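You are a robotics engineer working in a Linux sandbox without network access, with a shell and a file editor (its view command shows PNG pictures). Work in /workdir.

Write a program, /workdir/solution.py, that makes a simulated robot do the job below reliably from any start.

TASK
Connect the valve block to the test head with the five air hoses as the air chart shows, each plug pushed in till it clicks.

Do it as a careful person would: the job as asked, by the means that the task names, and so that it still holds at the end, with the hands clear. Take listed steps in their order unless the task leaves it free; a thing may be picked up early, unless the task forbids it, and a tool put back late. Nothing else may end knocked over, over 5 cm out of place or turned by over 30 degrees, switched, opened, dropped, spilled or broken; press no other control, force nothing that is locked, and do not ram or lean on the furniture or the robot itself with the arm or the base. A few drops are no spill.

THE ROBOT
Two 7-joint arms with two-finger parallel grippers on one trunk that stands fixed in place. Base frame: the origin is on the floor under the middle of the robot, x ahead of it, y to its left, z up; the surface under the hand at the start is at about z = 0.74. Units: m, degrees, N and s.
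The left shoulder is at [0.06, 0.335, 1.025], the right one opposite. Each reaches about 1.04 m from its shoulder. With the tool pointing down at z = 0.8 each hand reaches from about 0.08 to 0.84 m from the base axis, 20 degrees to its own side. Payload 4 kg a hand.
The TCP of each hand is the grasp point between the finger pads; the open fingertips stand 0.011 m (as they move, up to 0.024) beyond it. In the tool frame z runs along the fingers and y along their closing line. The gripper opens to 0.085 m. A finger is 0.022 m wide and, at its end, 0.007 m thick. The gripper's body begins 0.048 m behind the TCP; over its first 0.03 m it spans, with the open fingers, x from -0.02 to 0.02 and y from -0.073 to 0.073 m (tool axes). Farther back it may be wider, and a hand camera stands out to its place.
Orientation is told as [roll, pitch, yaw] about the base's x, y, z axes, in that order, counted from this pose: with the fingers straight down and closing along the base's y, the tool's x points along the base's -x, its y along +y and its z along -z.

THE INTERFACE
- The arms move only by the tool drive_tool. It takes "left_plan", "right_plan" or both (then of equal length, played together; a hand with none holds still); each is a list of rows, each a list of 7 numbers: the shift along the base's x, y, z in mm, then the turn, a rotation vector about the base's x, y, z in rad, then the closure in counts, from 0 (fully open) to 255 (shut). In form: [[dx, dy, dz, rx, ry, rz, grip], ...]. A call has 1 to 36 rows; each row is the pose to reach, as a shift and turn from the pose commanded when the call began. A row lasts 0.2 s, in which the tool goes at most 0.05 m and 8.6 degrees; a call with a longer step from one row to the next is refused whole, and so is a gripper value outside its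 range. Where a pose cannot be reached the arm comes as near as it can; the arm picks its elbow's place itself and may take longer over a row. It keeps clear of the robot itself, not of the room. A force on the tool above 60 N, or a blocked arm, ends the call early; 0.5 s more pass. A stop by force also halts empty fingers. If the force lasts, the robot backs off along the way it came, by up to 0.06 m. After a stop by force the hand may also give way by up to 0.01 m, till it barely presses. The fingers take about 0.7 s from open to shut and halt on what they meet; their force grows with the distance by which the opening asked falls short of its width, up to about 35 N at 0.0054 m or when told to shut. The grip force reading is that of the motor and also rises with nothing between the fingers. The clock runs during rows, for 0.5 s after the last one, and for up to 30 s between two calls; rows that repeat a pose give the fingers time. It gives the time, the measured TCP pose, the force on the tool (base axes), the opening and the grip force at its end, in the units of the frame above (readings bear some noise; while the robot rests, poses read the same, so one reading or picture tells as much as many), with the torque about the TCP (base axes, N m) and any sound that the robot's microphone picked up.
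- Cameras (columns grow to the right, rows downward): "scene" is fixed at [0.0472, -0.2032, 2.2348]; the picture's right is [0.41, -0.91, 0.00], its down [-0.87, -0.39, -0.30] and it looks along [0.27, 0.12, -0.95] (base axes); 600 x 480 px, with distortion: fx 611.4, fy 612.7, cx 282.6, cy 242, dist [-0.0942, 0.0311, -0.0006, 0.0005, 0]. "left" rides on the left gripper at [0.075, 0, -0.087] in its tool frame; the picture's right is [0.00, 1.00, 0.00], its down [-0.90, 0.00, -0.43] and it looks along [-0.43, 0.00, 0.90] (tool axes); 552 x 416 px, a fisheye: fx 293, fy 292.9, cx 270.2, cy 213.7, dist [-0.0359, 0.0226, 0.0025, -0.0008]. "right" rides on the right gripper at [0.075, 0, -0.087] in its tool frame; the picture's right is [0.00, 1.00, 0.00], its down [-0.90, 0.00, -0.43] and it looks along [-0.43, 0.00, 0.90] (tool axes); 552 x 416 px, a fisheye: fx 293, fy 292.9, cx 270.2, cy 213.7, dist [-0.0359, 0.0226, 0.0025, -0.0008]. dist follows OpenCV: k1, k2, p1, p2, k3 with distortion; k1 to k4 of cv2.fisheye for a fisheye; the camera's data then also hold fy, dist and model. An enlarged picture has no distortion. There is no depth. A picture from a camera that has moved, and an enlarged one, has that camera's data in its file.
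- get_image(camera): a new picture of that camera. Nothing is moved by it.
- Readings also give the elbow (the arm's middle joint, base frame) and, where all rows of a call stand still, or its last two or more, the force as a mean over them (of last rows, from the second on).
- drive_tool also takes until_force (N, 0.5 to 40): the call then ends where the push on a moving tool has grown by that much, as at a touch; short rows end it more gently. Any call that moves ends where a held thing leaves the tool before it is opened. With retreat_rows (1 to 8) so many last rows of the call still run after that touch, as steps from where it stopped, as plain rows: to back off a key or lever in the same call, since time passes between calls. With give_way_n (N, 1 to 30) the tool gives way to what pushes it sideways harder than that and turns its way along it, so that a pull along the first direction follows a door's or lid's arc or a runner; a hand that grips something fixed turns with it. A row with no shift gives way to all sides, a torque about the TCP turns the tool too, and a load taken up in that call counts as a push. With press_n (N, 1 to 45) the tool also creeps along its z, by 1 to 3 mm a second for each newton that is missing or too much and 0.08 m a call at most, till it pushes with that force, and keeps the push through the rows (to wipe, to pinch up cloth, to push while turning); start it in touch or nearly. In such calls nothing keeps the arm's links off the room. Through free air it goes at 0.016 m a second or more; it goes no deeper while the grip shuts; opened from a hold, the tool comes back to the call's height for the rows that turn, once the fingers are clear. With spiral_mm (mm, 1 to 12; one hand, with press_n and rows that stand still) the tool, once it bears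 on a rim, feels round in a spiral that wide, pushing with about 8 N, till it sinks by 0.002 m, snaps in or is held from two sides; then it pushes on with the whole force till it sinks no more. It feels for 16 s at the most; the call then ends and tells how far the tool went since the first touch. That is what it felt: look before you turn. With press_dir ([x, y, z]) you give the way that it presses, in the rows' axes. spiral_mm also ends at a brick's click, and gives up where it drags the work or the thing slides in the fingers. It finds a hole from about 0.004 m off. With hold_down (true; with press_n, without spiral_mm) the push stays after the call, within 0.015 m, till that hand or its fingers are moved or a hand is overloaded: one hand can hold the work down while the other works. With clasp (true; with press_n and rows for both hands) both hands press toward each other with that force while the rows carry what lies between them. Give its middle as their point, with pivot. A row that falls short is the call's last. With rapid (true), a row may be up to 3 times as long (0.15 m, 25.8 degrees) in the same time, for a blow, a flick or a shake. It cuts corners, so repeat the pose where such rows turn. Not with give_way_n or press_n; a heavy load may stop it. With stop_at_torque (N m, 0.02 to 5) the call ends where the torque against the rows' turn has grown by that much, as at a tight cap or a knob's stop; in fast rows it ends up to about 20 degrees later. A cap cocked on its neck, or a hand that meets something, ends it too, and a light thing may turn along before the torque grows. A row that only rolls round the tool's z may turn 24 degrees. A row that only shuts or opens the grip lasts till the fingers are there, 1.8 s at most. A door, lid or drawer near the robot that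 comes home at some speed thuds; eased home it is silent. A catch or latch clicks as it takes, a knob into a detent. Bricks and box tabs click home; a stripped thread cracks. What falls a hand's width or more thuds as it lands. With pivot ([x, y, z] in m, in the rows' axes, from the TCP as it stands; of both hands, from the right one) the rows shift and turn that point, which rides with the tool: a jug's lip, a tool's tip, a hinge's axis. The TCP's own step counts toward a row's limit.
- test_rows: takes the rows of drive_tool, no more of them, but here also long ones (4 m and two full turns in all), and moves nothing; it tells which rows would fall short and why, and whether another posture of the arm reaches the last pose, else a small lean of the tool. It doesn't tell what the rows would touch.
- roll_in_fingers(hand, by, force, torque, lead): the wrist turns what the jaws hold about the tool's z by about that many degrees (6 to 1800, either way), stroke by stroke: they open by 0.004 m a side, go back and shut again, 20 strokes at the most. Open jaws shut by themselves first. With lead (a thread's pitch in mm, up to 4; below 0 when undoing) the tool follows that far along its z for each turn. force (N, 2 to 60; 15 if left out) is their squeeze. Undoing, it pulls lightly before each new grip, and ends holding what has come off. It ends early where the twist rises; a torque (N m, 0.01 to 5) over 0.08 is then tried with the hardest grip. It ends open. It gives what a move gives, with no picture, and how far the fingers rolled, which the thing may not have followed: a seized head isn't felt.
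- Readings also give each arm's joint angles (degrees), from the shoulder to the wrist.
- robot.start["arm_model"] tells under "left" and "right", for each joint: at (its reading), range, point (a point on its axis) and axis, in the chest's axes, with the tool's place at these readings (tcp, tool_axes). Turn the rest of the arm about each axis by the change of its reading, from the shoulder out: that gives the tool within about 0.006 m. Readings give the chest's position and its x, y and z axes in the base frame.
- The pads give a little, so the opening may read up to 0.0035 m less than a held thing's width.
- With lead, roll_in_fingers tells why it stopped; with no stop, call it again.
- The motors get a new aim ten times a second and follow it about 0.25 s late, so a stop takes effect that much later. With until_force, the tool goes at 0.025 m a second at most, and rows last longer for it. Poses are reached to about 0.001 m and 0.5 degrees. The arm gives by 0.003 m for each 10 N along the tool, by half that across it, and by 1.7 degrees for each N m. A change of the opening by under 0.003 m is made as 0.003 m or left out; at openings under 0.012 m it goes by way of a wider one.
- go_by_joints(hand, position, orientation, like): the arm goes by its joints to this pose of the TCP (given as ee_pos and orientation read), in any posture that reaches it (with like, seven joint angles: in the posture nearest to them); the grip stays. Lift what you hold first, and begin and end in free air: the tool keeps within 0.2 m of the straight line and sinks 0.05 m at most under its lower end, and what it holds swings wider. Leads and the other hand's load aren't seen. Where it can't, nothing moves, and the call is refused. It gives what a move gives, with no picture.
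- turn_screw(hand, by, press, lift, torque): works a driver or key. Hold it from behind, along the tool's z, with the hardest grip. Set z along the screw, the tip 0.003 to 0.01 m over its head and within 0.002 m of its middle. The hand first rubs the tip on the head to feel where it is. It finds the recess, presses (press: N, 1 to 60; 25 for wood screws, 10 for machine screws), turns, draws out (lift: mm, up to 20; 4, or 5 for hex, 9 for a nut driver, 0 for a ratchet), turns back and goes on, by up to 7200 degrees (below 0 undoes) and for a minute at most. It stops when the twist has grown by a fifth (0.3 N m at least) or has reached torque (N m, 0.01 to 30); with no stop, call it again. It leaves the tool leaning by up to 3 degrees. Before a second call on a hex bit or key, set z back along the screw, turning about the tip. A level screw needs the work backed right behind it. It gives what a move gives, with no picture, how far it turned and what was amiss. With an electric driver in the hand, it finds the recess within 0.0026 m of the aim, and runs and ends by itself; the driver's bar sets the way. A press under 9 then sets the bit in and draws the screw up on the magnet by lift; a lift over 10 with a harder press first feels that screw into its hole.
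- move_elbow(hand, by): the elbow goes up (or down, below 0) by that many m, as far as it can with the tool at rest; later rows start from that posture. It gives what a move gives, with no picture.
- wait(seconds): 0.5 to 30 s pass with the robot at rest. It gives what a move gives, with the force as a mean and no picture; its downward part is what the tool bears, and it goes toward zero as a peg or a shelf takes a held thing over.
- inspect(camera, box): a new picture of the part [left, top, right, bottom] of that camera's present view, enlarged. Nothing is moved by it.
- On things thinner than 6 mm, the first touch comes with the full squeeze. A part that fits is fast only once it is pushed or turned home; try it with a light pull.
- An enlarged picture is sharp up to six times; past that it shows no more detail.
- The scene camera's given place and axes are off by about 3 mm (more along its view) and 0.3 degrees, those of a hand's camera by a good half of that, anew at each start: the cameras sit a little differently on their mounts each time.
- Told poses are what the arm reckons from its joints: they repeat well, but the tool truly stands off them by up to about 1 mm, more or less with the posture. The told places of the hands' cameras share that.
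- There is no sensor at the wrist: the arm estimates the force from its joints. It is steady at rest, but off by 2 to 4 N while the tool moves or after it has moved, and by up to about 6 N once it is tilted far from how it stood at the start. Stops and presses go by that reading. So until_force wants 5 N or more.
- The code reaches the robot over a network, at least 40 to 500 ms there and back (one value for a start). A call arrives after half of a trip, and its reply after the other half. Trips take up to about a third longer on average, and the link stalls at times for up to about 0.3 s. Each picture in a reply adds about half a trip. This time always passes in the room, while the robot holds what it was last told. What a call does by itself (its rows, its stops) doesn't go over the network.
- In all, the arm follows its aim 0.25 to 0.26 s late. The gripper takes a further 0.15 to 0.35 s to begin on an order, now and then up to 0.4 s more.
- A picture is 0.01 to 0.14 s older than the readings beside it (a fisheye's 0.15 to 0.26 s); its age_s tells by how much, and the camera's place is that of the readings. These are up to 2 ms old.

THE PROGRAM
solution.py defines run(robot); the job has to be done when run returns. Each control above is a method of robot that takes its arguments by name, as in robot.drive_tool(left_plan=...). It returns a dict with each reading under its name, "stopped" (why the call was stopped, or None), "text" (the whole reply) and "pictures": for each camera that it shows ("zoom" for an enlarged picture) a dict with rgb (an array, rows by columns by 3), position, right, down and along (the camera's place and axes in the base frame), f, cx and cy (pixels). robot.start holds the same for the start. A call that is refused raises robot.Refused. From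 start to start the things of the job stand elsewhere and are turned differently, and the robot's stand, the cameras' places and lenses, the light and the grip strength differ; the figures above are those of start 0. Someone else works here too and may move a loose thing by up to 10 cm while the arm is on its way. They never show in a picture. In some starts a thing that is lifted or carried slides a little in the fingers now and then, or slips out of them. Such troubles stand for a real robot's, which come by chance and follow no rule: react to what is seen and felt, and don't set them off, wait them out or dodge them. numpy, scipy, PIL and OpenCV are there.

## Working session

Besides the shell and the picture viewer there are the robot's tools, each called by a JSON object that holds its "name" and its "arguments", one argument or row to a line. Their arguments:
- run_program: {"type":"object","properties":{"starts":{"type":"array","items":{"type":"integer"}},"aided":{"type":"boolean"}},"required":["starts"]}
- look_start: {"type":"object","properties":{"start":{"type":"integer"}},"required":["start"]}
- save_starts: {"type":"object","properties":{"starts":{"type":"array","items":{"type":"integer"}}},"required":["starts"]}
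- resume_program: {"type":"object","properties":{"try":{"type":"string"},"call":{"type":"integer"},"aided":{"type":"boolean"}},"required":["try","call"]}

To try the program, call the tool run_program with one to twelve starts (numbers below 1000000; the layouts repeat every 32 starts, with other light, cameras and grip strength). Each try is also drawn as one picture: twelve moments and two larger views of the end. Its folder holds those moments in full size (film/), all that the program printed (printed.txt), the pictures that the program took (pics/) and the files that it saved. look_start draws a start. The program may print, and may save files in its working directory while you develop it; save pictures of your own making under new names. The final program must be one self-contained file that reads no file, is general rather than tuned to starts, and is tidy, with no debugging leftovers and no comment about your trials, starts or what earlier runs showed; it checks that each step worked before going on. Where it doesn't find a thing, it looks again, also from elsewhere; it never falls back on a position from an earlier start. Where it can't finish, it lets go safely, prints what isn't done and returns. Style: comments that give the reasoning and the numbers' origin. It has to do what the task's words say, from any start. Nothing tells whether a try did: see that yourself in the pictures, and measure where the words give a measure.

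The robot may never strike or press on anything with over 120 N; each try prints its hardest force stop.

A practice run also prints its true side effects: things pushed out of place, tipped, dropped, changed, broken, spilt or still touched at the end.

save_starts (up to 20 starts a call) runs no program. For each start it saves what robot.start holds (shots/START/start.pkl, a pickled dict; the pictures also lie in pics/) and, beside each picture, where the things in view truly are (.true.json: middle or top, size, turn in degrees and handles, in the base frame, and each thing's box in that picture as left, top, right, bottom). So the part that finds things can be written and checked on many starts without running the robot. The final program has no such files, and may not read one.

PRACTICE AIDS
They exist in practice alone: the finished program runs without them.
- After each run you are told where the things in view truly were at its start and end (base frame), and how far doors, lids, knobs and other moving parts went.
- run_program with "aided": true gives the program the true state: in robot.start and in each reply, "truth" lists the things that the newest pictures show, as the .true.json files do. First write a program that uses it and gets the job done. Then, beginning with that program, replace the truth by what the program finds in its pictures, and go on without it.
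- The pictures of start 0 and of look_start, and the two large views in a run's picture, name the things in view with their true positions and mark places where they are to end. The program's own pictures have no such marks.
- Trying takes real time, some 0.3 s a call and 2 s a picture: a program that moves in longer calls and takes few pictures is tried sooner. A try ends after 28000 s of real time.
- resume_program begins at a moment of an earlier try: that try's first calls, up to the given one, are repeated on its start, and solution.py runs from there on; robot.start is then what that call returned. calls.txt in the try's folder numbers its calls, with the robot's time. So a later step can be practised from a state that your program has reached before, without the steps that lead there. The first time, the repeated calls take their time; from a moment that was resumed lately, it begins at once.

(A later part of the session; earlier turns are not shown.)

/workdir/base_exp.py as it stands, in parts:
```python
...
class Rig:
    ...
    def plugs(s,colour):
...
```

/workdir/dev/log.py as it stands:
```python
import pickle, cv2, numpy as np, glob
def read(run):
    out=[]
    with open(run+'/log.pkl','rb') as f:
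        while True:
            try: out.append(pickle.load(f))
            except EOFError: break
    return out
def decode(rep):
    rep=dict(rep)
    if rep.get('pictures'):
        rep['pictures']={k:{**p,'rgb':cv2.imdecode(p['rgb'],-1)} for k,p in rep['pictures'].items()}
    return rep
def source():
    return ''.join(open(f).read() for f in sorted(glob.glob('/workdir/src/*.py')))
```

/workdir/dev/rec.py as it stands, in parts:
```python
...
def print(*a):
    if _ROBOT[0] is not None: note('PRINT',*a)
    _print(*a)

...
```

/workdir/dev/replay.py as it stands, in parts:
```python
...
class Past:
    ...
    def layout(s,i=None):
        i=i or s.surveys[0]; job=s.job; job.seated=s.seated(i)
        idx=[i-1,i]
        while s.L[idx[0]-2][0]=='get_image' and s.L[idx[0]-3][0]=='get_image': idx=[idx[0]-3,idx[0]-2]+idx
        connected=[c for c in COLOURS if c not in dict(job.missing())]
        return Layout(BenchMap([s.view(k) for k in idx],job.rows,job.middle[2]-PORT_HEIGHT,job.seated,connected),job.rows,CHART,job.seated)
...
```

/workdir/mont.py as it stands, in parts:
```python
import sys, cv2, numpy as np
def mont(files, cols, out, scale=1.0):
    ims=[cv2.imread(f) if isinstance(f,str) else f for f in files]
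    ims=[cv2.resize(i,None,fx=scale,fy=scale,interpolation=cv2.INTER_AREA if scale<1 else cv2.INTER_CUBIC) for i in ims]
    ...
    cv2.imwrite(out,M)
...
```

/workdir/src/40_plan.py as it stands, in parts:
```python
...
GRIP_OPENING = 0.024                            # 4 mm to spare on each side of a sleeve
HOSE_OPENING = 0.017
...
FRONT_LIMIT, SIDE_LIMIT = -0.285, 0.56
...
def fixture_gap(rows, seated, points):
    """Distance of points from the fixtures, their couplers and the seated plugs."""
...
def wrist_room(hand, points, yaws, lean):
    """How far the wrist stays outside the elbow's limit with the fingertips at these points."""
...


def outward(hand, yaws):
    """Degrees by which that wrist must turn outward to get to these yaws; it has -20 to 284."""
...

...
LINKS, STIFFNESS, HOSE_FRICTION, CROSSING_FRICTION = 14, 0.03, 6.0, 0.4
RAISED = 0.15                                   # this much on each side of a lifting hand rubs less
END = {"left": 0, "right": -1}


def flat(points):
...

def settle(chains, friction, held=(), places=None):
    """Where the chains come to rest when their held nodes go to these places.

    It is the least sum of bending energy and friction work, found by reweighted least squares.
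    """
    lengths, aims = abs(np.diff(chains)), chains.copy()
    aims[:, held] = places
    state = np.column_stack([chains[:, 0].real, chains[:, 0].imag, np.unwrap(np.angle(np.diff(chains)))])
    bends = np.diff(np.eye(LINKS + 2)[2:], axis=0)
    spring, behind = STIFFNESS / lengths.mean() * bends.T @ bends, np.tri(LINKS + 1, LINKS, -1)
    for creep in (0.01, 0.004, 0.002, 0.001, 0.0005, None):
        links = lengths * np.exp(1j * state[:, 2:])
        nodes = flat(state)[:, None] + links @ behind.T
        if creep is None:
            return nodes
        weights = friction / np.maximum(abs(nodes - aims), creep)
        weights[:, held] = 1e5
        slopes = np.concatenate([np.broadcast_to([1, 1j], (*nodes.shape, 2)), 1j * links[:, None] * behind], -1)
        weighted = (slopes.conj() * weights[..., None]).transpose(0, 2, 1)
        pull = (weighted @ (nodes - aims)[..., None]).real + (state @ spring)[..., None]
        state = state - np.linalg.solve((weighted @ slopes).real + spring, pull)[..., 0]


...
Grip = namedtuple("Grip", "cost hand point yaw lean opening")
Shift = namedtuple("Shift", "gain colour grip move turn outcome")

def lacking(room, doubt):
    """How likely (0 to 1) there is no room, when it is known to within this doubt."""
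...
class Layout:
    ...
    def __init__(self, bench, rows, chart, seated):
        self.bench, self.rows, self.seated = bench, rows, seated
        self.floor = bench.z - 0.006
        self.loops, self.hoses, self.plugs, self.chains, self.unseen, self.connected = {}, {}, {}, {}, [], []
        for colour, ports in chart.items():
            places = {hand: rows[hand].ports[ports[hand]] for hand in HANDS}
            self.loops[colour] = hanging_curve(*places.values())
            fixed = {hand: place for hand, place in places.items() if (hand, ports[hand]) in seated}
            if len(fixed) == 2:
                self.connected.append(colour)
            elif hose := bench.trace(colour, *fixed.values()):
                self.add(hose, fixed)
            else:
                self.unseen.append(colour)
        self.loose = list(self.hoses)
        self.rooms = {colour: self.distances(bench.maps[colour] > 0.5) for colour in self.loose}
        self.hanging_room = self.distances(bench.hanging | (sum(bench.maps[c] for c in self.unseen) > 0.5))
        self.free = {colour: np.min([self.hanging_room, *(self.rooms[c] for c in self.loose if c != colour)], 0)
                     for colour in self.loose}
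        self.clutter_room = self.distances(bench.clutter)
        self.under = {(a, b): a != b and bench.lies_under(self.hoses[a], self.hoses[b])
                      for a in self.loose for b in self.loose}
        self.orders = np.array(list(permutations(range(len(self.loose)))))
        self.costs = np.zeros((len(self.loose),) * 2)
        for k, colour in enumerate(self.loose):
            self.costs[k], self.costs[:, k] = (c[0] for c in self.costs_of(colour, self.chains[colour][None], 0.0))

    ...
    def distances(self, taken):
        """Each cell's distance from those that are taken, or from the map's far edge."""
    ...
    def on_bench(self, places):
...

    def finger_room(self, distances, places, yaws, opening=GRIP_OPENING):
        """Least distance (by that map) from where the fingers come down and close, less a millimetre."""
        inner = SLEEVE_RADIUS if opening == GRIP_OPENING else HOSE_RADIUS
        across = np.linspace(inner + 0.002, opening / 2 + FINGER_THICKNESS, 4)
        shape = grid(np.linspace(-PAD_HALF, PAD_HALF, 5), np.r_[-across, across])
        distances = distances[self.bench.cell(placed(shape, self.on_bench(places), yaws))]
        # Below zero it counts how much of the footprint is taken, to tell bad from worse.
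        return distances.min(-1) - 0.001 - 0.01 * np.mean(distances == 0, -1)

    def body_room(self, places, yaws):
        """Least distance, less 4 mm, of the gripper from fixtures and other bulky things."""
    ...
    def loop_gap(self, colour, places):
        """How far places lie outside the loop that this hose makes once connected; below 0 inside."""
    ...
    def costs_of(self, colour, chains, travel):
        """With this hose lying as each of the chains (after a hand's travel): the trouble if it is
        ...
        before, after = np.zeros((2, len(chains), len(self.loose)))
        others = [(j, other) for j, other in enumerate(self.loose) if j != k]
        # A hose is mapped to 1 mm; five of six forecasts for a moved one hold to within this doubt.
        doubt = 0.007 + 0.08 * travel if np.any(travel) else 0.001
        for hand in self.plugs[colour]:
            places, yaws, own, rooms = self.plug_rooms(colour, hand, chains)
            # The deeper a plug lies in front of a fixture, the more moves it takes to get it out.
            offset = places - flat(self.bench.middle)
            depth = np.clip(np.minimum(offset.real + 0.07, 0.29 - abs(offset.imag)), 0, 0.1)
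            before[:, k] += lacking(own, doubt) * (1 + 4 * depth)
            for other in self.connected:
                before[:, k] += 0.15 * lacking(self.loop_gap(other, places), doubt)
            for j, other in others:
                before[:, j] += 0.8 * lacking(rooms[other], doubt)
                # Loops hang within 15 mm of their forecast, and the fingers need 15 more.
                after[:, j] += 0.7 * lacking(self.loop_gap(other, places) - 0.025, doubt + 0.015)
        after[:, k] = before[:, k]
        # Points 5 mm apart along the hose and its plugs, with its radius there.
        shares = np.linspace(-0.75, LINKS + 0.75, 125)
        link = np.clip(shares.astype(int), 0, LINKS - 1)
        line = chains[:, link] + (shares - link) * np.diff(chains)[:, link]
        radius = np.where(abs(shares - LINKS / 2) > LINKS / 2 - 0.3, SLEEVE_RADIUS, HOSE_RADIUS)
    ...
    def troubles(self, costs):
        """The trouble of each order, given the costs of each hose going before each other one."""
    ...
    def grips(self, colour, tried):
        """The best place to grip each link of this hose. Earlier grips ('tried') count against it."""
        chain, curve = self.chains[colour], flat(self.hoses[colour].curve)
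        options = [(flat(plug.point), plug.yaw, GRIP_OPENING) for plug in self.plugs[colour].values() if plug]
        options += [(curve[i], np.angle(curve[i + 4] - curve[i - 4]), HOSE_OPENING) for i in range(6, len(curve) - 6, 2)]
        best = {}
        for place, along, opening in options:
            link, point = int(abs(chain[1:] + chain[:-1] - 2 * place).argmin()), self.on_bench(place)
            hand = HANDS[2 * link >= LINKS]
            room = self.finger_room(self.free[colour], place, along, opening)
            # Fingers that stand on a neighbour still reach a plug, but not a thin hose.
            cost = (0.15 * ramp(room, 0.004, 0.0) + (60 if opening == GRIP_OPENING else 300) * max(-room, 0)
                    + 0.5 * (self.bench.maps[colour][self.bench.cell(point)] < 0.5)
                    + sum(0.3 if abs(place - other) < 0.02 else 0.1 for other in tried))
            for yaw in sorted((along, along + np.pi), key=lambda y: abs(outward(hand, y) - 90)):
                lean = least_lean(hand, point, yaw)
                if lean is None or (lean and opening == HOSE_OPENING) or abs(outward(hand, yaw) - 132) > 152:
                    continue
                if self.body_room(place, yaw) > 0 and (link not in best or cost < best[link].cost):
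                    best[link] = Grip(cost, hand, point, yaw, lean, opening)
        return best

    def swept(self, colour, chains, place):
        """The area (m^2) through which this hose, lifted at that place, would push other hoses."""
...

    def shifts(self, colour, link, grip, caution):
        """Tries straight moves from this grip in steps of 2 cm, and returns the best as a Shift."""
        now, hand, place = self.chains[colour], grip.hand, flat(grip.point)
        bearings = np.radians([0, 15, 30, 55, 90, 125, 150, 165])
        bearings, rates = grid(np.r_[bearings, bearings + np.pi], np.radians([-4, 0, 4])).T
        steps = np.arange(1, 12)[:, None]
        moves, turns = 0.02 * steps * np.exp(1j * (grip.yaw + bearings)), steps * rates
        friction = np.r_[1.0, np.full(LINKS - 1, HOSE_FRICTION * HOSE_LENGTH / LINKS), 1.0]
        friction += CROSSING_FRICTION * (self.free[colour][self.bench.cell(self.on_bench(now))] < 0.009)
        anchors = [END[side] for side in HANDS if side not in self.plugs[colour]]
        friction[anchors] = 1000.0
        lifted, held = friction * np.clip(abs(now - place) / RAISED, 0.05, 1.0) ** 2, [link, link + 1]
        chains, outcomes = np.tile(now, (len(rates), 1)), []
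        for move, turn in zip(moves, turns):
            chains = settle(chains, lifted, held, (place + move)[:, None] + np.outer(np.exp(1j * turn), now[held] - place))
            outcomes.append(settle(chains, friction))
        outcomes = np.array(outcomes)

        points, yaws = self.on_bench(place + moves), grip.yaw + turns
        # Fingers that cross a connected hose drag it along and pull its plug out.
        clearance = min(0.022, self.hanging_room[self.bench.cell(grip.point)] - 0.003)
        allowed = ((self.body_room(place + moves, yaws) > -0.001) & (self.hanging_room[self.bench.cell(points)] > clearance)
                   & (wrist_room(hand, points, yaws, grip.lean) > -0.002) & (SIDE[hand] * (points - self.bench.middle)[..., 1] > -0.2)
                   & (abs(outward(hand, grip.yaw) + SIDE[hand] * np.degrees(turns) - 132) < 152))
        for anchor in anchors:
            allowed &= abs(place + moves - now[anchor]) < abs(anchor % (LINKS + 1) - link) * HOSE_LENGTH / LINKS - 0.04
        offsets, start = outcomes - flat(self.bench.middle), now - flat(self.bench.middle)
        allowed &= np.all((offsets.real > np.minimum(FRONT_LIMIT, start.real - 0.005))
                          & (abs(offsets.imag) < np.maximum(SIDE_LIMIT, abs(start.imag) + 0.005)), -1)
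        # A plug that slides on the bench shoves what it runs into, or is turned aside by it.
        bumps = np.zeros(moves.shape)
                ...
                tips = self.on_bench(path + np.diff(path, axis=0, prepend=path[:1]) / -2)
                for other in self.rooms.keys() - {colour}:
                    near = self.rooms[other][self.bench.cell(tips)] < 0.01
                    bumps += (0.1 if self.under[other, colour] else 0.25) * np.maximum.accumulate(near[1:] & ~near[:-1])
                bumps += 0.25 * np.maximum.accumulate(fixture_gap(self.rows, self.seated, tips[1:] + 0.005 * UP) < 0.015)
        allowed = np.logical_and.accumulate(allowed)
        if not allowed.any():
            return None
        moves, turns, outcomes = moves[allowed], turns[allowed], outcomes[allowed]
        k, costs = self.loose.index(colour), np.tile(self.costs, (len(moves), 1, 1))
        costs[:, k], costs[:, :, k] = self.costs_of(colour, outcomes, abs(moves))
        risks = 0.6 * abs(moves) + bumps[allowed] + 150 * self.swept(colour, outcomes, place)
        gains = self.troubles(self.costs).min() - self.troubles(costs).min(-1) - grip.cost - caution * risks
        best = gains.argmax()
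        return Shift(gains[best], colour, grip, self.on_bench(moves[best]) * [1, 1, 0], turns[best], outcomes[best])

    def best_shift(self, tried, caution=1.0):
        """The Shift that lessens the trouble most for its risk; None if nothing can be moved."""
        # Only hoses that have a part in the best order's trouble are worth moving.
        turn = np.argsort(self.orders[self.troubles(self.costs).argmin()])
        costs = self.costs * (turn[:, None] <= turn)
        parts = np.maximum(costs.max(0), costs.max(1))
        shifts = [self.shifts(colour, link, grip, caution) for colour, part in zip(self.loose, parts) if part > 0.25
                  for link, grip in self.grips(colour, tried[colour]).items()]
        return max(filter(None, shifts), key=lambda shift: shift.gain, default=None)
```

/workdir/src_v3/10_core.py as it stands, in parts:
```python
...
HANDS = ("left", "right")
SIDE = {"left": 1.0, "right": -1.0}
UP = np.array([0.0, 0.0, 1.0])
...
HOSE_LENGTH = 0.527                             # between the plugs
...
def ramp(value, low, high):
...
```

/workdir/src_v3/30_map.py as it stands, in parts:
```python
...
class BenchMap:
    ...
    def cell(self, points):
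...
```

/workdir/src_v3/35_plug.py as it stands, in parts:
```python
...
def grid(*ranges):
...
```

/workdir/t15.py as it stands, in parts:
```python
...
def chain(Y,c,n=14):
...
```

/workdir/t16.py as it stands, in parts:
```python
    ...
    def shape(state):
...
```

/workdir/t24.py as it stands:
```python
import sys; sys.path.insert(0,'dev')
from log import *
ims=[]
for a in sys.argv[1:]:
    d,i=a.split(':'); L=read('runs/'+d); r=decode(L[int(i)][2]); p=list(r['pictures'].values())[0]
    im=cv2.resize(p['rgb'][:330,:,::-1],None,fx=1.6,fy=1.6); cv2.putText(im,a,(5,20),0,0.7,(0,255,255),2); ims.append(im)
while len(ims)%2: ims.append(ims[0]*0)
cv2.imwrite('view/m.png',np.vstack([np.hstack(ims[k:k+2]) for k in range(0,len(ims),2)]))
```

```bash
cd /workdir; grep -l "slipped\|left the\|leaves\|no longer" runs/*/printed.txt | head -30; for f in $(grep -l "slipped\|left the\|leaves" runs/*/printed.txt); do echo $f; grep -h "slipped\|left the\|leaves" $f | cut -c1-200| head -3; done
```

```text
runs/011_start0/printed.txt
runs/015_start7/printed.txt
runs/015_start8/printed.txt
runs/018_start10/printed.txt
runs/018_start7/printed.txt
runs/021_start34/printed.txt
runs/021_start35/printed.txt
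runs/021_start36/printed.txt
runs/021_start37/printed.txt
runs/011_start0/printed.txt
Trying again: stopped in row 10 (right hand): the held thing left the tool; the commanded pose is now the measured one
runs/015_start7/printed.txt
Trying again: stopped in row 9 (left hand): the held thing left the tool; the commanded pose is now the measured one
runs/015_start8/printed.txt
Trying again: stopped in row 6 (left hand): the held thing left the tool; the commanded pose is now the measured one
Trying again: stopped in row 5 (right hand): the held thing left the tool; the commanded pose is now the measured one
runs/018_start10/printed.txt
Trying again: stopped in row 2 (right hand): the held thing left the tool; the commanded pose is now the measured one
runs/018_start7/printed.txt
Trying again: stopped in row 9 (left hand): the held thing left the tool; the commanded pose is now the measured one
runs/021_start34/printed.txt
Trying again: the red plug slipped out of the right hand
Trying again: the white plug slipped out of the left hand
runs/021_start35/printed.txt
Trying again: the yellow plug slipped out of the left hand
Trying again: the yellow plug slipped out of the right hand
runs/021_start36/printed.txt
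Trying again: the red plug slipped out of the right hand
runs/021_start37/printed.txt
Trying again: the red plug slipped out of the left hand
Trying again: the red plug slipped out of the right hand
```

```bash
cd /workdir; python mont.py view/a.png 2 1.2 runs/021_start37/map_168.png runs/021_start37/map_184.png runs/021_start36/map_124.png runs/021_start36/map_216.png runs/021_start34/map_116.png runs/021_start34/map_199.png; python t24.py 021_start37:167 021_start37:168 021_start36:123 021_start36:124
```

```text
(no output)
```

View /workdir/view/a.png

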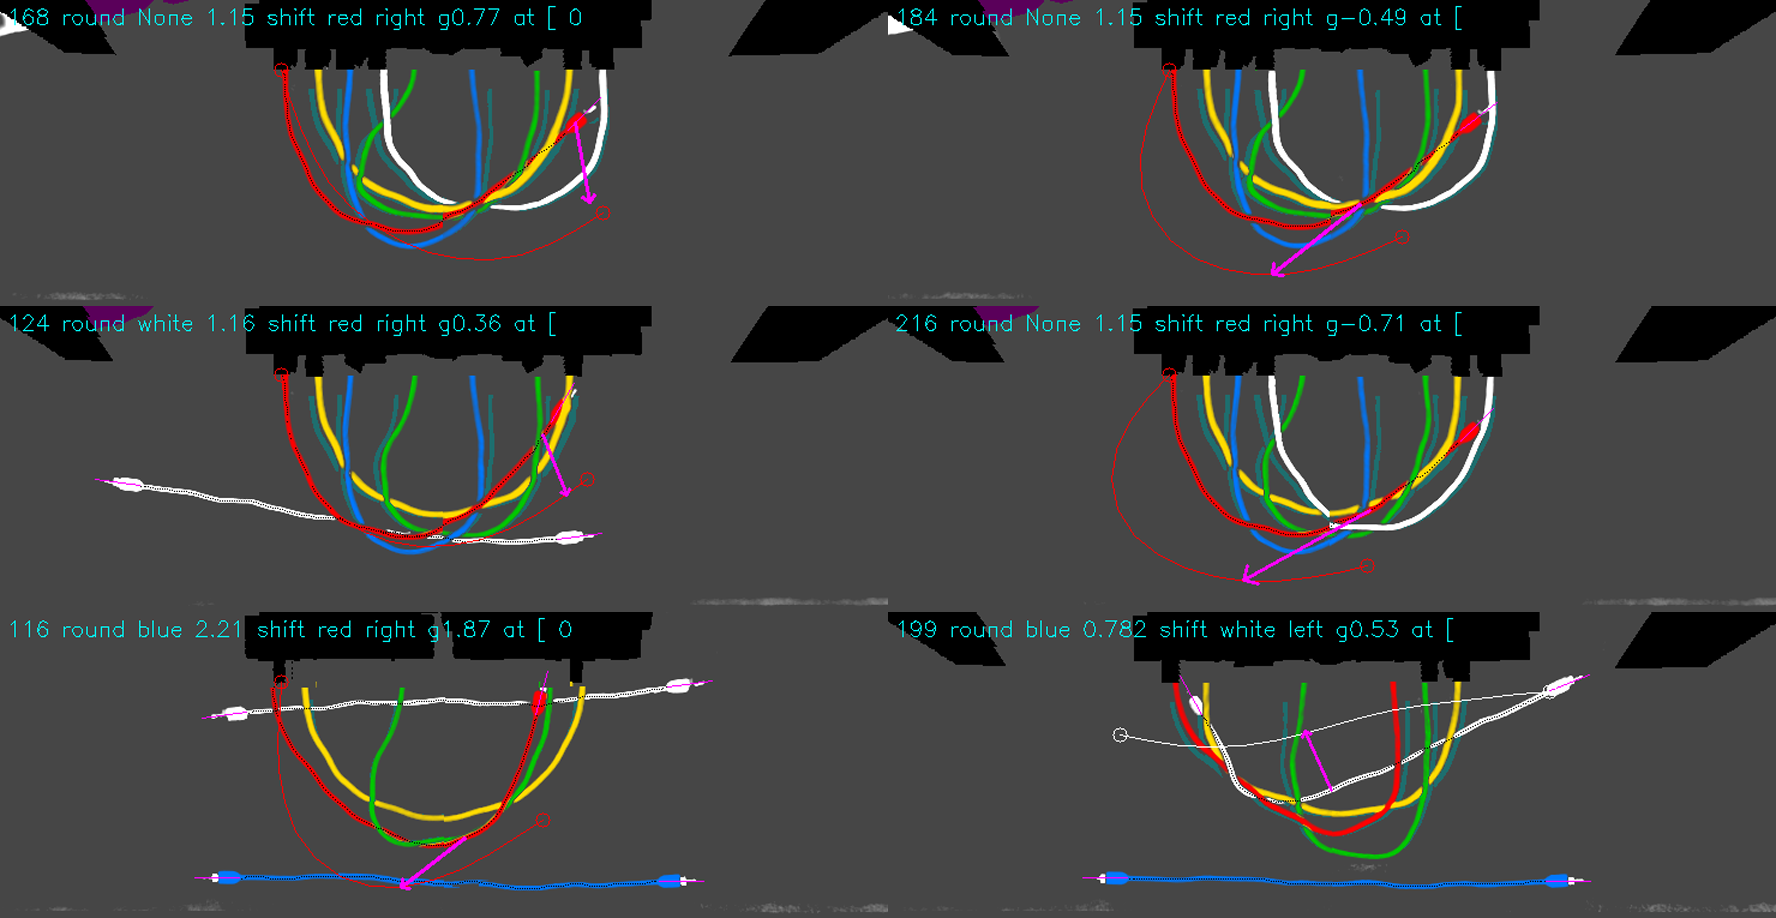

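View /workdir/view/m.png

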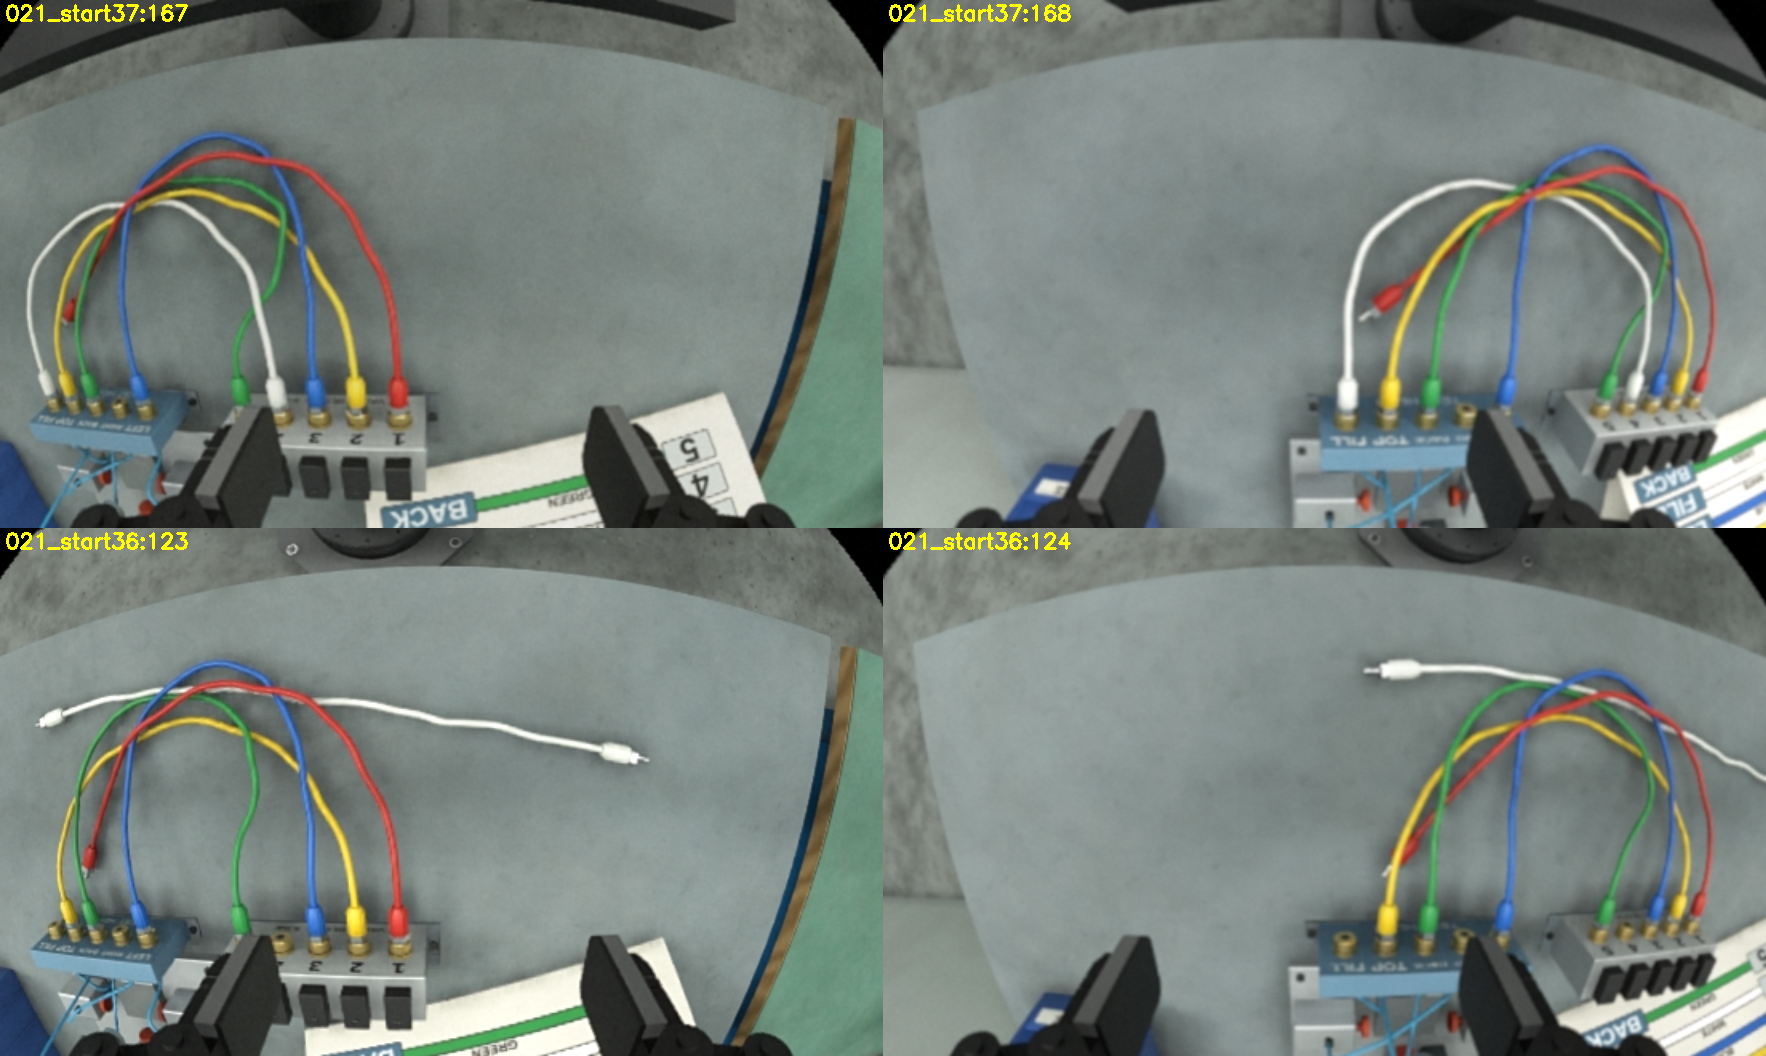

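```bash
cd /workdir; cp -r src src_v4; python - <<'E'
import re
p='src/40_plan.py'; s=open(p).read()
s=s.replace('''RAISED = 0.15                                   # this much on each side of a lifting hand rubs less
''','''RAISED = 0.15                                   # this much on each side of a lifting hand rubs less
GUIDED = 10.0                                   # among connected hoses it slides along, but hardly sideways
LOW_LIFT, HIGH_LIFT = 0.025, 0.065              # over loose hoses, and over connected ones
''')
s=s.replace('''def settle(chains, friction, held=(), places=None):
    """Where the chains come to rest when their held nodes go to these places.

    It is the least sum of bending energy and friction work, found by reweighted least squares.
    """
    lengths, aims = abs(np.diff(chains)), chains.copy()
    aims[:, held] = places
''','''def settle(chains, friction, fenced, held=(), places=None):
    """Where the chains come to rest when their held nodes go to these places.

    It is the least sum of bending energy and friction work, found by reweighted least squares.
    """
    lengths, aims = abs(np.diff(chains)), chains.copy()
    aims[:, held] = places
    ways = np.exp(1j * np.angle(np.gradient(chains, axis=-1)))[..., None]
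    sideways = np.where(fenced, GUIDED, 1.0)[..., None]

    def effort(slides):
        return (slides / ways).real + 1j * sideways * (slides / ways).imag

''')
s=s.replace('''        weights = friction / np.maximum(abs(nodes - aims), creep)
        weights[:, held] = 1e5
        slopes = np.concatenate([np.broadcast_to([1, 1j], (*nodes.shape, 2)), 1j * links[:, None] * behind], -1)
        weighted = (slopes.conj() * weights[..., None]).transpose(0, 2, 1)
        pull = (weighted @ (nodes - aims)[..., None]).real + (state @ spring)[..., None]
''','''        slides = effort((nodes - aims)[..., None])
        weights = friction[:, None] / np.maximum(abs(slides), creep)
        weights[:, held] = 1e5
        slopes = effort(np.concatenate([np.broadcast_to([1, 1j], (*nodes.shape, 2)), 1j * links[:, None] * behind], -1))
        weighted = (slopes.conj() * weights).transpose(0, 2, 1)
        pull = (weighted @ slides).real + (state @ spring)[..., None]
''')
s=s.replace('''Shift = namedtuple("Shift", "gain colour grip move turn outcome")''','''Shift = namedtuple("Shift", "gain colour grip move turn lift outcome")''')
s=s.replace('''        self.clutter_room = self.distances(bench.clutter)
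''','''        self.clutter_room = self.distances(bench.clutter)
        self.fence = np.maximum.accumulate(bench.hanging, 0)        # all between the loops and the ports
''')
s=s.replace('''    def finger_room(self, distances''','''    def fenced(self, places):
        return self.fence[self.bench.cell(self.on_bench(places))]

    def finger_room(self, distances''')
s=s.replace('''            depth = np.clip(np.minimum(offset.real + 0.07, 0.29 - abs(offset.imag)), 0, 0.1)
            before[:, k] += lacking(own, doubt) * (1 + 4 * depth)
            for other in self.connected:
                before[:, k] += 0.15 * lacking(self.loop_gap(other, places), doubt)
''','''            depth = np.clip(np.minimum(offset.real + 0.07, 0.29 - abs(offset.imag)), 0, 0.1)
            depth = np.where(self.fenced(places), offset.real + 0.27, depth)
            before[:, k] += lacking(own, doubt) * (1 + 4 * depth)
            for other in self.connected:
                before[:, k] += 0.15 * lacking(self.loop_gap(other, places), doubt)
''')
s=s.replace('''        options += [(curve[i], np.angle(curve[i + 4] - curve[i - 4]), HOSE_OPENING) for i in range(6, len(curve) - 6, 2)]
''','''        # Behind a seated plug the hose is still so high in the air that the map misplaces it.
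        seats = [chain[END[hand]] for hand in HANDS if hand not in self.plugs[colour]]
        options += [(curve[i], np.angle(curve[i + 4] - curve[i - 4]), HOSE_OPENING) for i in range(6, len(curve) - 6, 2)
                    if all(abs(curve[i] - seat) > 0.14 for seat in seats)]
''')
s=s.replace('''        chains, outcomes = np.tile(now, (len(rates), 1)), []
        for move, turn in zip(moves, turns):
            chains = settle(chains, lifted, held, (place + move)[:, None] + np.outer(np.exp(1j * turn), now[held] - place))
            outcomes.append(settle(chains, friction))
''','''        caught = any(self.fenced(now[END[side]]) for side in self.plugs[colour])
        chains, outcomes = np.tile(now, (len(rates), 1)), []
        for move, turn in zip(moves, turns):
            places = (place + move)[:, None] + np.outer(np.exp(1j * turn), now[held] - place)
            chains = settle(chains, lifted, caught & self.fenced(chains), held, places)
            outcomes.append(settle(chains, friction, caught & self.fenced(chains)))
''')
s=s.replace('''        # Fingers that cross a connected hose drag it along and pull its plug out.
        clearance = min(0.022, self.hanging_room[self.bench.cell(grip.point)] - 0.003)
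        allowed = ((self.body_room(place + moves, yaws) > -0.001) & (self.hanging_room[self.bench.cell(points)] > clearance)
''','''        # Fingers that cross a connected hose drag it along and pull its plug out, unless they pass above it.
        clearance = min(0.022, self.hanging_room[self.bench.cell(grip.point)] - 0.003)
        high = np.logical_or.accumulate(self.hanging_room[self.bench.cell(points)] < max(clearance, 0.012))
        allowed = ((self.body_room(place + moves, yaws) > -0.001) & (caught | ~high)
''')
s=s.replace('''        moves, turns, outcomes = moves[allowed], turns[allowed], outcomes[allowed]
''','''        moves, turns, high, outcomes = moves[allowed], turns[allowed], high[allowed], outcomes[allowed]
''')
s=s.replace('''self.on_bench(moves[best]) * [1, 1, 0], turns[best], outcomes[best])''','''self.on_bench(moves[best]) * [1, 1, 0], turns[best],
                     HIGH_LIFT if high[best] else LOW_LIFT, outcomes[best])''')
open(p,'w').write(s)
E
python t17.py 021_start37:168 021_start36:124 021_start36:188 021_start34:116 021_start34:199 021_start34:216 021_start35:72 021_start35:175 021_start34:312
```

```text
0.8s 0.9s 1.0s 1.4s 1.5s 0.9s 1.5s 0.8s 0.9s 
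```

View /workdir/view/a.png

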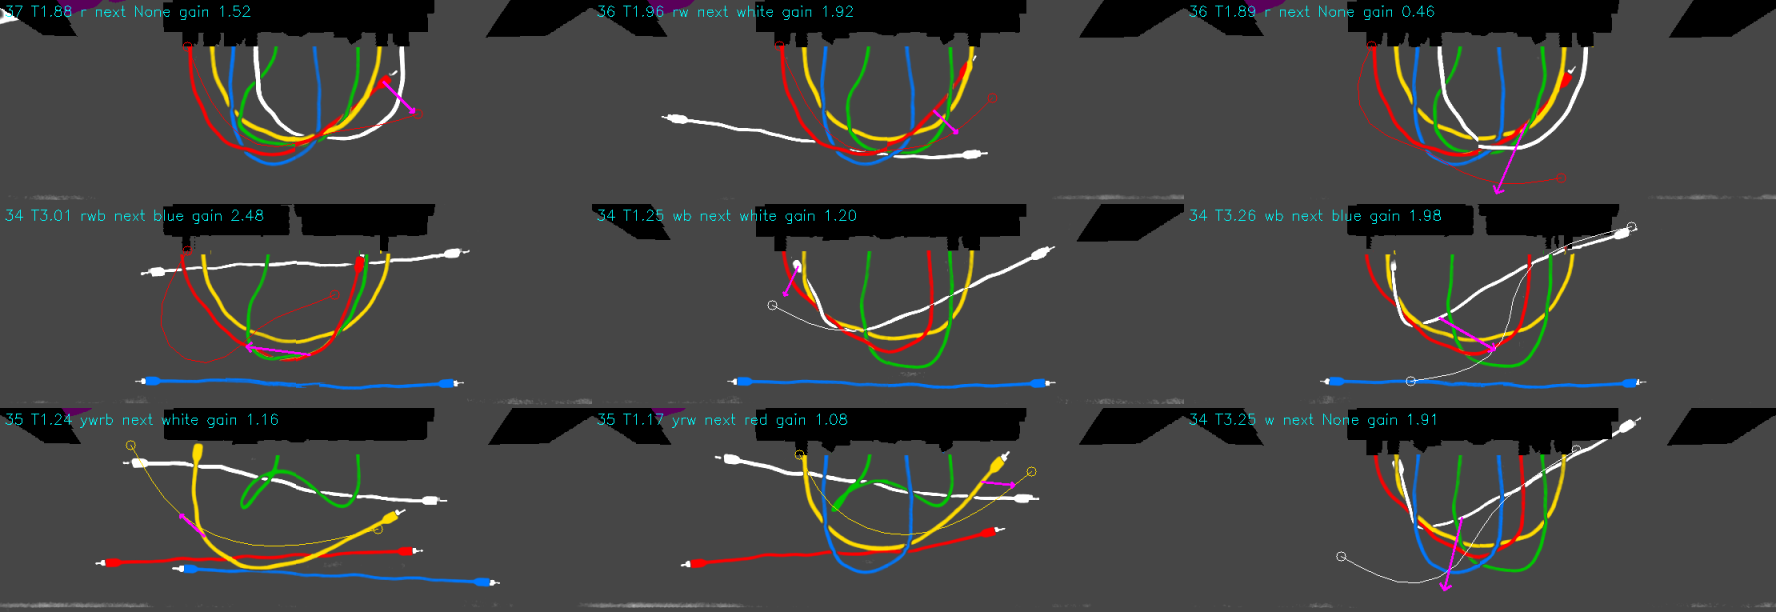

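```bash
cd /workdir; python - <<'E'
p='src/40_plan.py'; s=open(p).read()
a=s.index('    def shifts(self, colour, link, grip, caution):'); b=s.index('    def best_shift(')
new='''    def forecast(self, colour, link, place, moves, turns, caught):
        """How the hose lies when it is gripped by that link and let go after each step of these moves."""
        now, held = self.chains[colour], [link, link + 1]
        friction = np.r_[1.0, np.full(LINKS - 1, HOSE_FRICTION * HOSE_LENGTH / LINKS), 1.0]
        friction += CROSSING_FRICTION * (self.free[colour][self.bench.cell(self.on_bench(now))] < 0.009)
        friction[[END[hand] for hand in HANDS if hand not in self.plugs[colour]]] = 1000.0
        lifted = friction * np.clip(abs(now - place) / RAISED, 0.05, 1.0) ** 2
        trailing = np.where(np.arange(LINKS + 1) <= link, "left" in caught, "right" in caught)
        chains, outcomes = np.tile(now, (moves.shape[1], 1)), []
        for move, turn in zip(moves, turns):
            places = (place + move)[:, None] + np.outer(np.exp(1j * turn), now[held] - place)
            chains = settle(chains, lifted, trailing & self.fenced(chains), held, places)
            outcomes.append(settle(chains, friction, trailing & self.fenced(chains)))
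        return np.array(outcomes)

    def bumps(self, colour, place, outcomes):
        """The risk from a dragged plug, which shoves what it runs into or is turned aside by it."""
        now, risk = self.chains[colour], np.zeros(outcomes.shape[:2])
        for end in (END[hand] for hand in self.plugs[colour]):
            if abs(now[end] - place) > 0.05:
                path = np.concatenate([np.full((1, risk.shape[1]), now[end]), outcomes[..., end]])
                tips = self.on_bench(path - np.diff(path, axis=0, prepend=path[:1]) / 2)
                for other in self.rooms.keys() - {colour}:
                    near = self.rooms[other][self.bench.cell(tips)] < 0.01
                    risk += (0.1 if self.under[other, colour] else 0.25) * np.maximum.accumulate(near[1:] & ~near[:-1])
                risk += 0.25 * np.maximum.accumulate(fixture_gap(self.rows, self.seated, tips[1:] + 0.005 * UP) < 0.015)
        return risk

    def shifts(self, colour, link, grip, caution):
        """Tries straight moves from this grip in steps of 2 cm, and returns the best as a Shift."""
        now, curve, hand, place = self.chains[colour], self.hoses[colour].curve, grip.hand, flat(grip.point)
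        bearings = np.radians([0, 15, 30, 55, 90, 125, 150, 165])
        bearings, rates = grid(grip.yaw + np.r_[bearings, bearings + np.pi], np.radians([-4, 0, 4])).T
        steps = np.arange(1, 12)[:, None]
        moves, turns = 0.02 * steps * np.exp(1j * bearings), steps * rates
        caught = [side for side in self.plugs[colour] if self.fenced(now[END[side]]) and abs(now[END[side]] - place) > 0.01]
        outcomes = self.forecast(colour, link, place, moves, turns, caught)

        points = self.on_bench(place + moves)
        allowed = ((self.body_room(place + moves, grip.yaw + turns) > -0.001)
                   & (wrist_room(hand, points, grip.yaw + turns, grip.lean) > -0.002)
                   & (abs(outward(hand, grip.yaw) + SIDE[hand] * np.degrees(turns) - 132) < 152)
                   & (SIDE[hand] * (points - self.bench.middle)[..., 1] > -0.2))
        # Fingers that cross a connected hose drag it along and pull its plug out, unless they pass above it.
        clearance = np.clip(self.hanging_room[self.bench.cell(grip.point)] - 0.003, 0.012, 0.022)
        high = np.logical_or.accumulate(self.hanging_room[self.bench.cell(points)] < clearance)
        if caught:
            # A plug among the loops comes out only the way it went in: drawn back by its hose.
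            leftward = np.cos(bearings - np.angle(now[link] - now[link + 1]))
            allowed &= np.any([-SIDE[side] * leftward > 0.75 for side in caught], 0)
        elif np.any((abs(flat(curve) - place) < RAISED) & (self.bench.maps[colour][self.bench.cell(curve)] < 0.3)):
            allowed &= ~high                            # it would lift the hose that covers it
        for end in (END[side] for side in HANDS if side not in self.plugs[colour]):
            allowed &= abs(place + moves - now[end]) < abs(end % (LINKS + 1) - link) * HOSE_LENGTH / LINKS - 0.04
        offsets, start = outcomes - flat(self.bench.middle), now - flat(self.bench.middle)
        allowed &= np.all((offsets.real > np.minimum(FRONT_LIMIT, start.real - 0.005))
                          & (abs(offsets.imag) < np.maximum(SIDE_LIMIT, abs(start.imag) + 0.005)), -1)
        allowed = np.logical_and.accumulate(allowed)
        if not allowed.any():
            return None
        risks = (0.6 * abs(moves) + 0.15 * high + self.bumps(colour, place, outcomes))[allowed]
        moves, turns, high, outcomes = moves[allowed], turns[allowed], high[allowed], outcomes[allowed]
        risks += 150 * self.swept(colour, outcomes, place)
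        k, costs = self.loose.index(colour), np.tile(self.costs, (len(moves), 1, 1))
        costs[:, k], costs[:, :, k] = self.costs_of(colour, outcomes, abs(moves))
        gains = self.troubles(self.costs).min() - self.troubles(costs).min(-1) - grip.cost - caution * risks
        best = gains.argmax()
        return Shift(gains[best], colour, grip, self.on_bench(moves[best]) * [1, 1, 0], turns[best],
                     HIGH_LIFT if high[best] else LOW_LIFT, outcomes[best])

'''
s=s[:a]+new+s[b:]
s=s.replace('''            cost = (0.15 * ramp(room, 0.004, 0.0) + (60 if opening == GRIP_OPENING else 300) * max(-room, 0)
''','''            cost = (0.15 * ramp(room, 0.004, 0.0) + (60 if opening == GRIP_OPENING else 300) * max(-room, 0)
                    + 0.6 * (self.finger_room(self.hanging_room, place, along, opening) < 0)
''')
open(p,'w').write(s)
E
python t17.py 021_start37:168 021_start36:124 021_start36:188 021_start34:116 021_start34:199 021_start34:216 021_start35:72 021_start35:175 021_start34:312
```

```text
0.8s 0.9s 0.8s 1.1s 1.0s 0.6s 1.2s 0.7s 0.7s 
```

View /workdir/view/a.png

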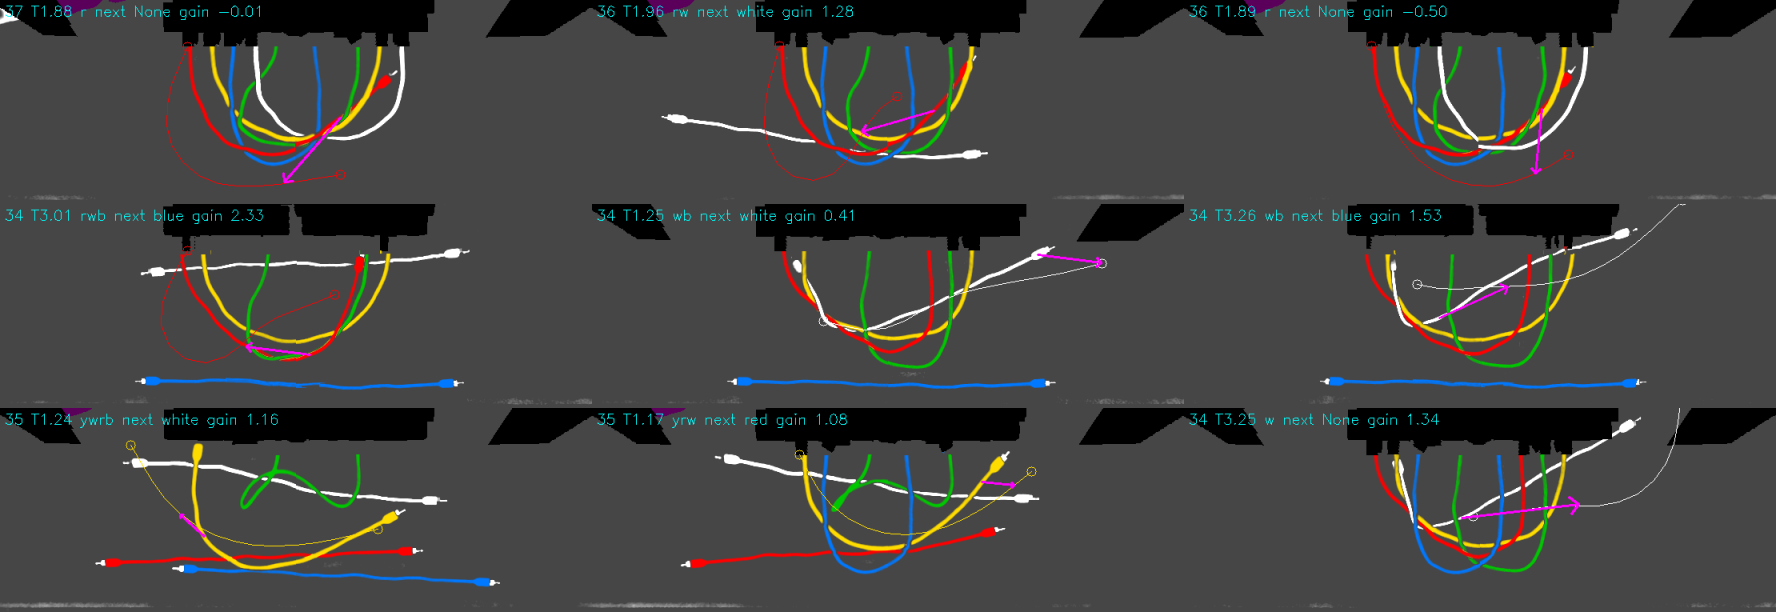

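```bash
cd /workdir; cat > t25.py <<'E'
exec(open('dev/replay.py').read())
for a in sys.argv[1:]:
    d,i,c=a.split(':'); Y=Past('runs/'+d).layout(int(i)); print(a,Y.troubles(Y.costs).min())
    for link,g in Y.grips(c,[]).items():
        s=Y.shifts(c,link,g,1.0)
        print(' ',link,g.hand,'cost %.2f'%g.cost,g.point[:2],'o',g.opening,None if s is None else ('gain %.2f'%s.gain,s.move[:2],round(np.degrees(s.turn)),s.lift,np.round(s.outcome[[0,-1]]-flat(Y.bench.middle),2)))
E
python t25.py 021_start37:168:red 021_start36:188:red
```

```text
021_start37:168:red 1.882
  13 right cost 0.91 [ 0.443 -0.214] o 0.024 ('gain -0.44', array([-0.039, -0.007]), -8, 0.025, array([-0.02+0.2j , -0.13-0.17j]))
  3 left cost 0.00 [0.371 0.116] o 0.017 None
  4 left cost 0.00 [0.359 0.108] o 0.017 None
  5 left cost 1.12 [0.33 0.08] o 0.017 None
  6 left cost 1.50 [0.317 0.044] o 0.017 None
  7 right cost 1.12 [ 0.308 -0.004] o 0.017 None
  8 right cost 1.73 [ 0.31  -0.028] o 0.017 ('gain -1.41', array([0.  , 0.02]), 4, 0.025, array([-0.02+0.2j , -0.1 -0.15j]))
  9 right cost 1.35 [ 0.343 -0.091] o 0.017 ('gain -0.97', array([-0.015,  0.013]), 4, 0.065, array([-0.02+0.2j , -0.1 -0.15j]))
  10 right cost 1.88 [ 0.347 -0.097] o 0.017 ('gain -0.84', array([-0.015,  0.159]), 32, 0.065, array([-0.02+0.2j , -0.14-0.01j]))
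  11 right cost 1.65 [ 0.375 -0.133] o 0.017 ('gain -0.01', array([-0.121,  0.105]), -32, 0.065, array([-0.02+0.2j , -0.26-0.08j]))
  12 right cost 2.10 [ 0.392 -0.156] o 0.017 ('gain -0.44', array([-0.115,  0.034]), -24, 0.065, array([-0.02+0.2j , -0.23-0.15j]))
021_start36:188:red 1.8939999999999997
  3 left cost 0.00 [0.47  0.061] o 0.017 None
  4 left cost 0.00 [0.458 0.053] o 0.017 None
  5 left cost 1.43 [0.435 0.03 ] o 0.017 None
  6 left cost 1.50 [ 0.419 -0.006] o 0.017 None
  7 right cost 1.50 [ 0.407 -0.066] o 0.017 None
  8 right cost 1.88 [ 0.408 -0.084] o 0.017 ('gain -1.70', array([0.003, 0.16 ]), 0, 0.065, array([-0.02+0.2j , -0.18-0.05j]))
  9 right cost 2.17 [ 0.435 -0.15 ] o 0.017 ('gain -1.71', array([0.004, 0.2  ]), 40, 0.065, array([-0.02+0.2j, -0.16-0.j ]))
  10 right cost 1.88 [ 0.458 -0.18 ] o 0.017 ('gain -1.11', array([-0.03 ,  0.177]), 36, 0.065, array([-0.02+0.2j , -0.15-0.01j]))
  11 right cost 1.95 [ 0.463 -0.186] o 0.017 ('gain -0.90', array([-0.019,  0.159]), 32, 0.065, array([-0.02+0.2j , -0.13-0.01j]))
  12 right cost 2.17 [ 0.491 -0.217] o 0.017 ('gain -0.50', array([-0.119,  0.012]), -24, 0.065, array([-0.02+0.2j , -0.22-0.17j]))
```

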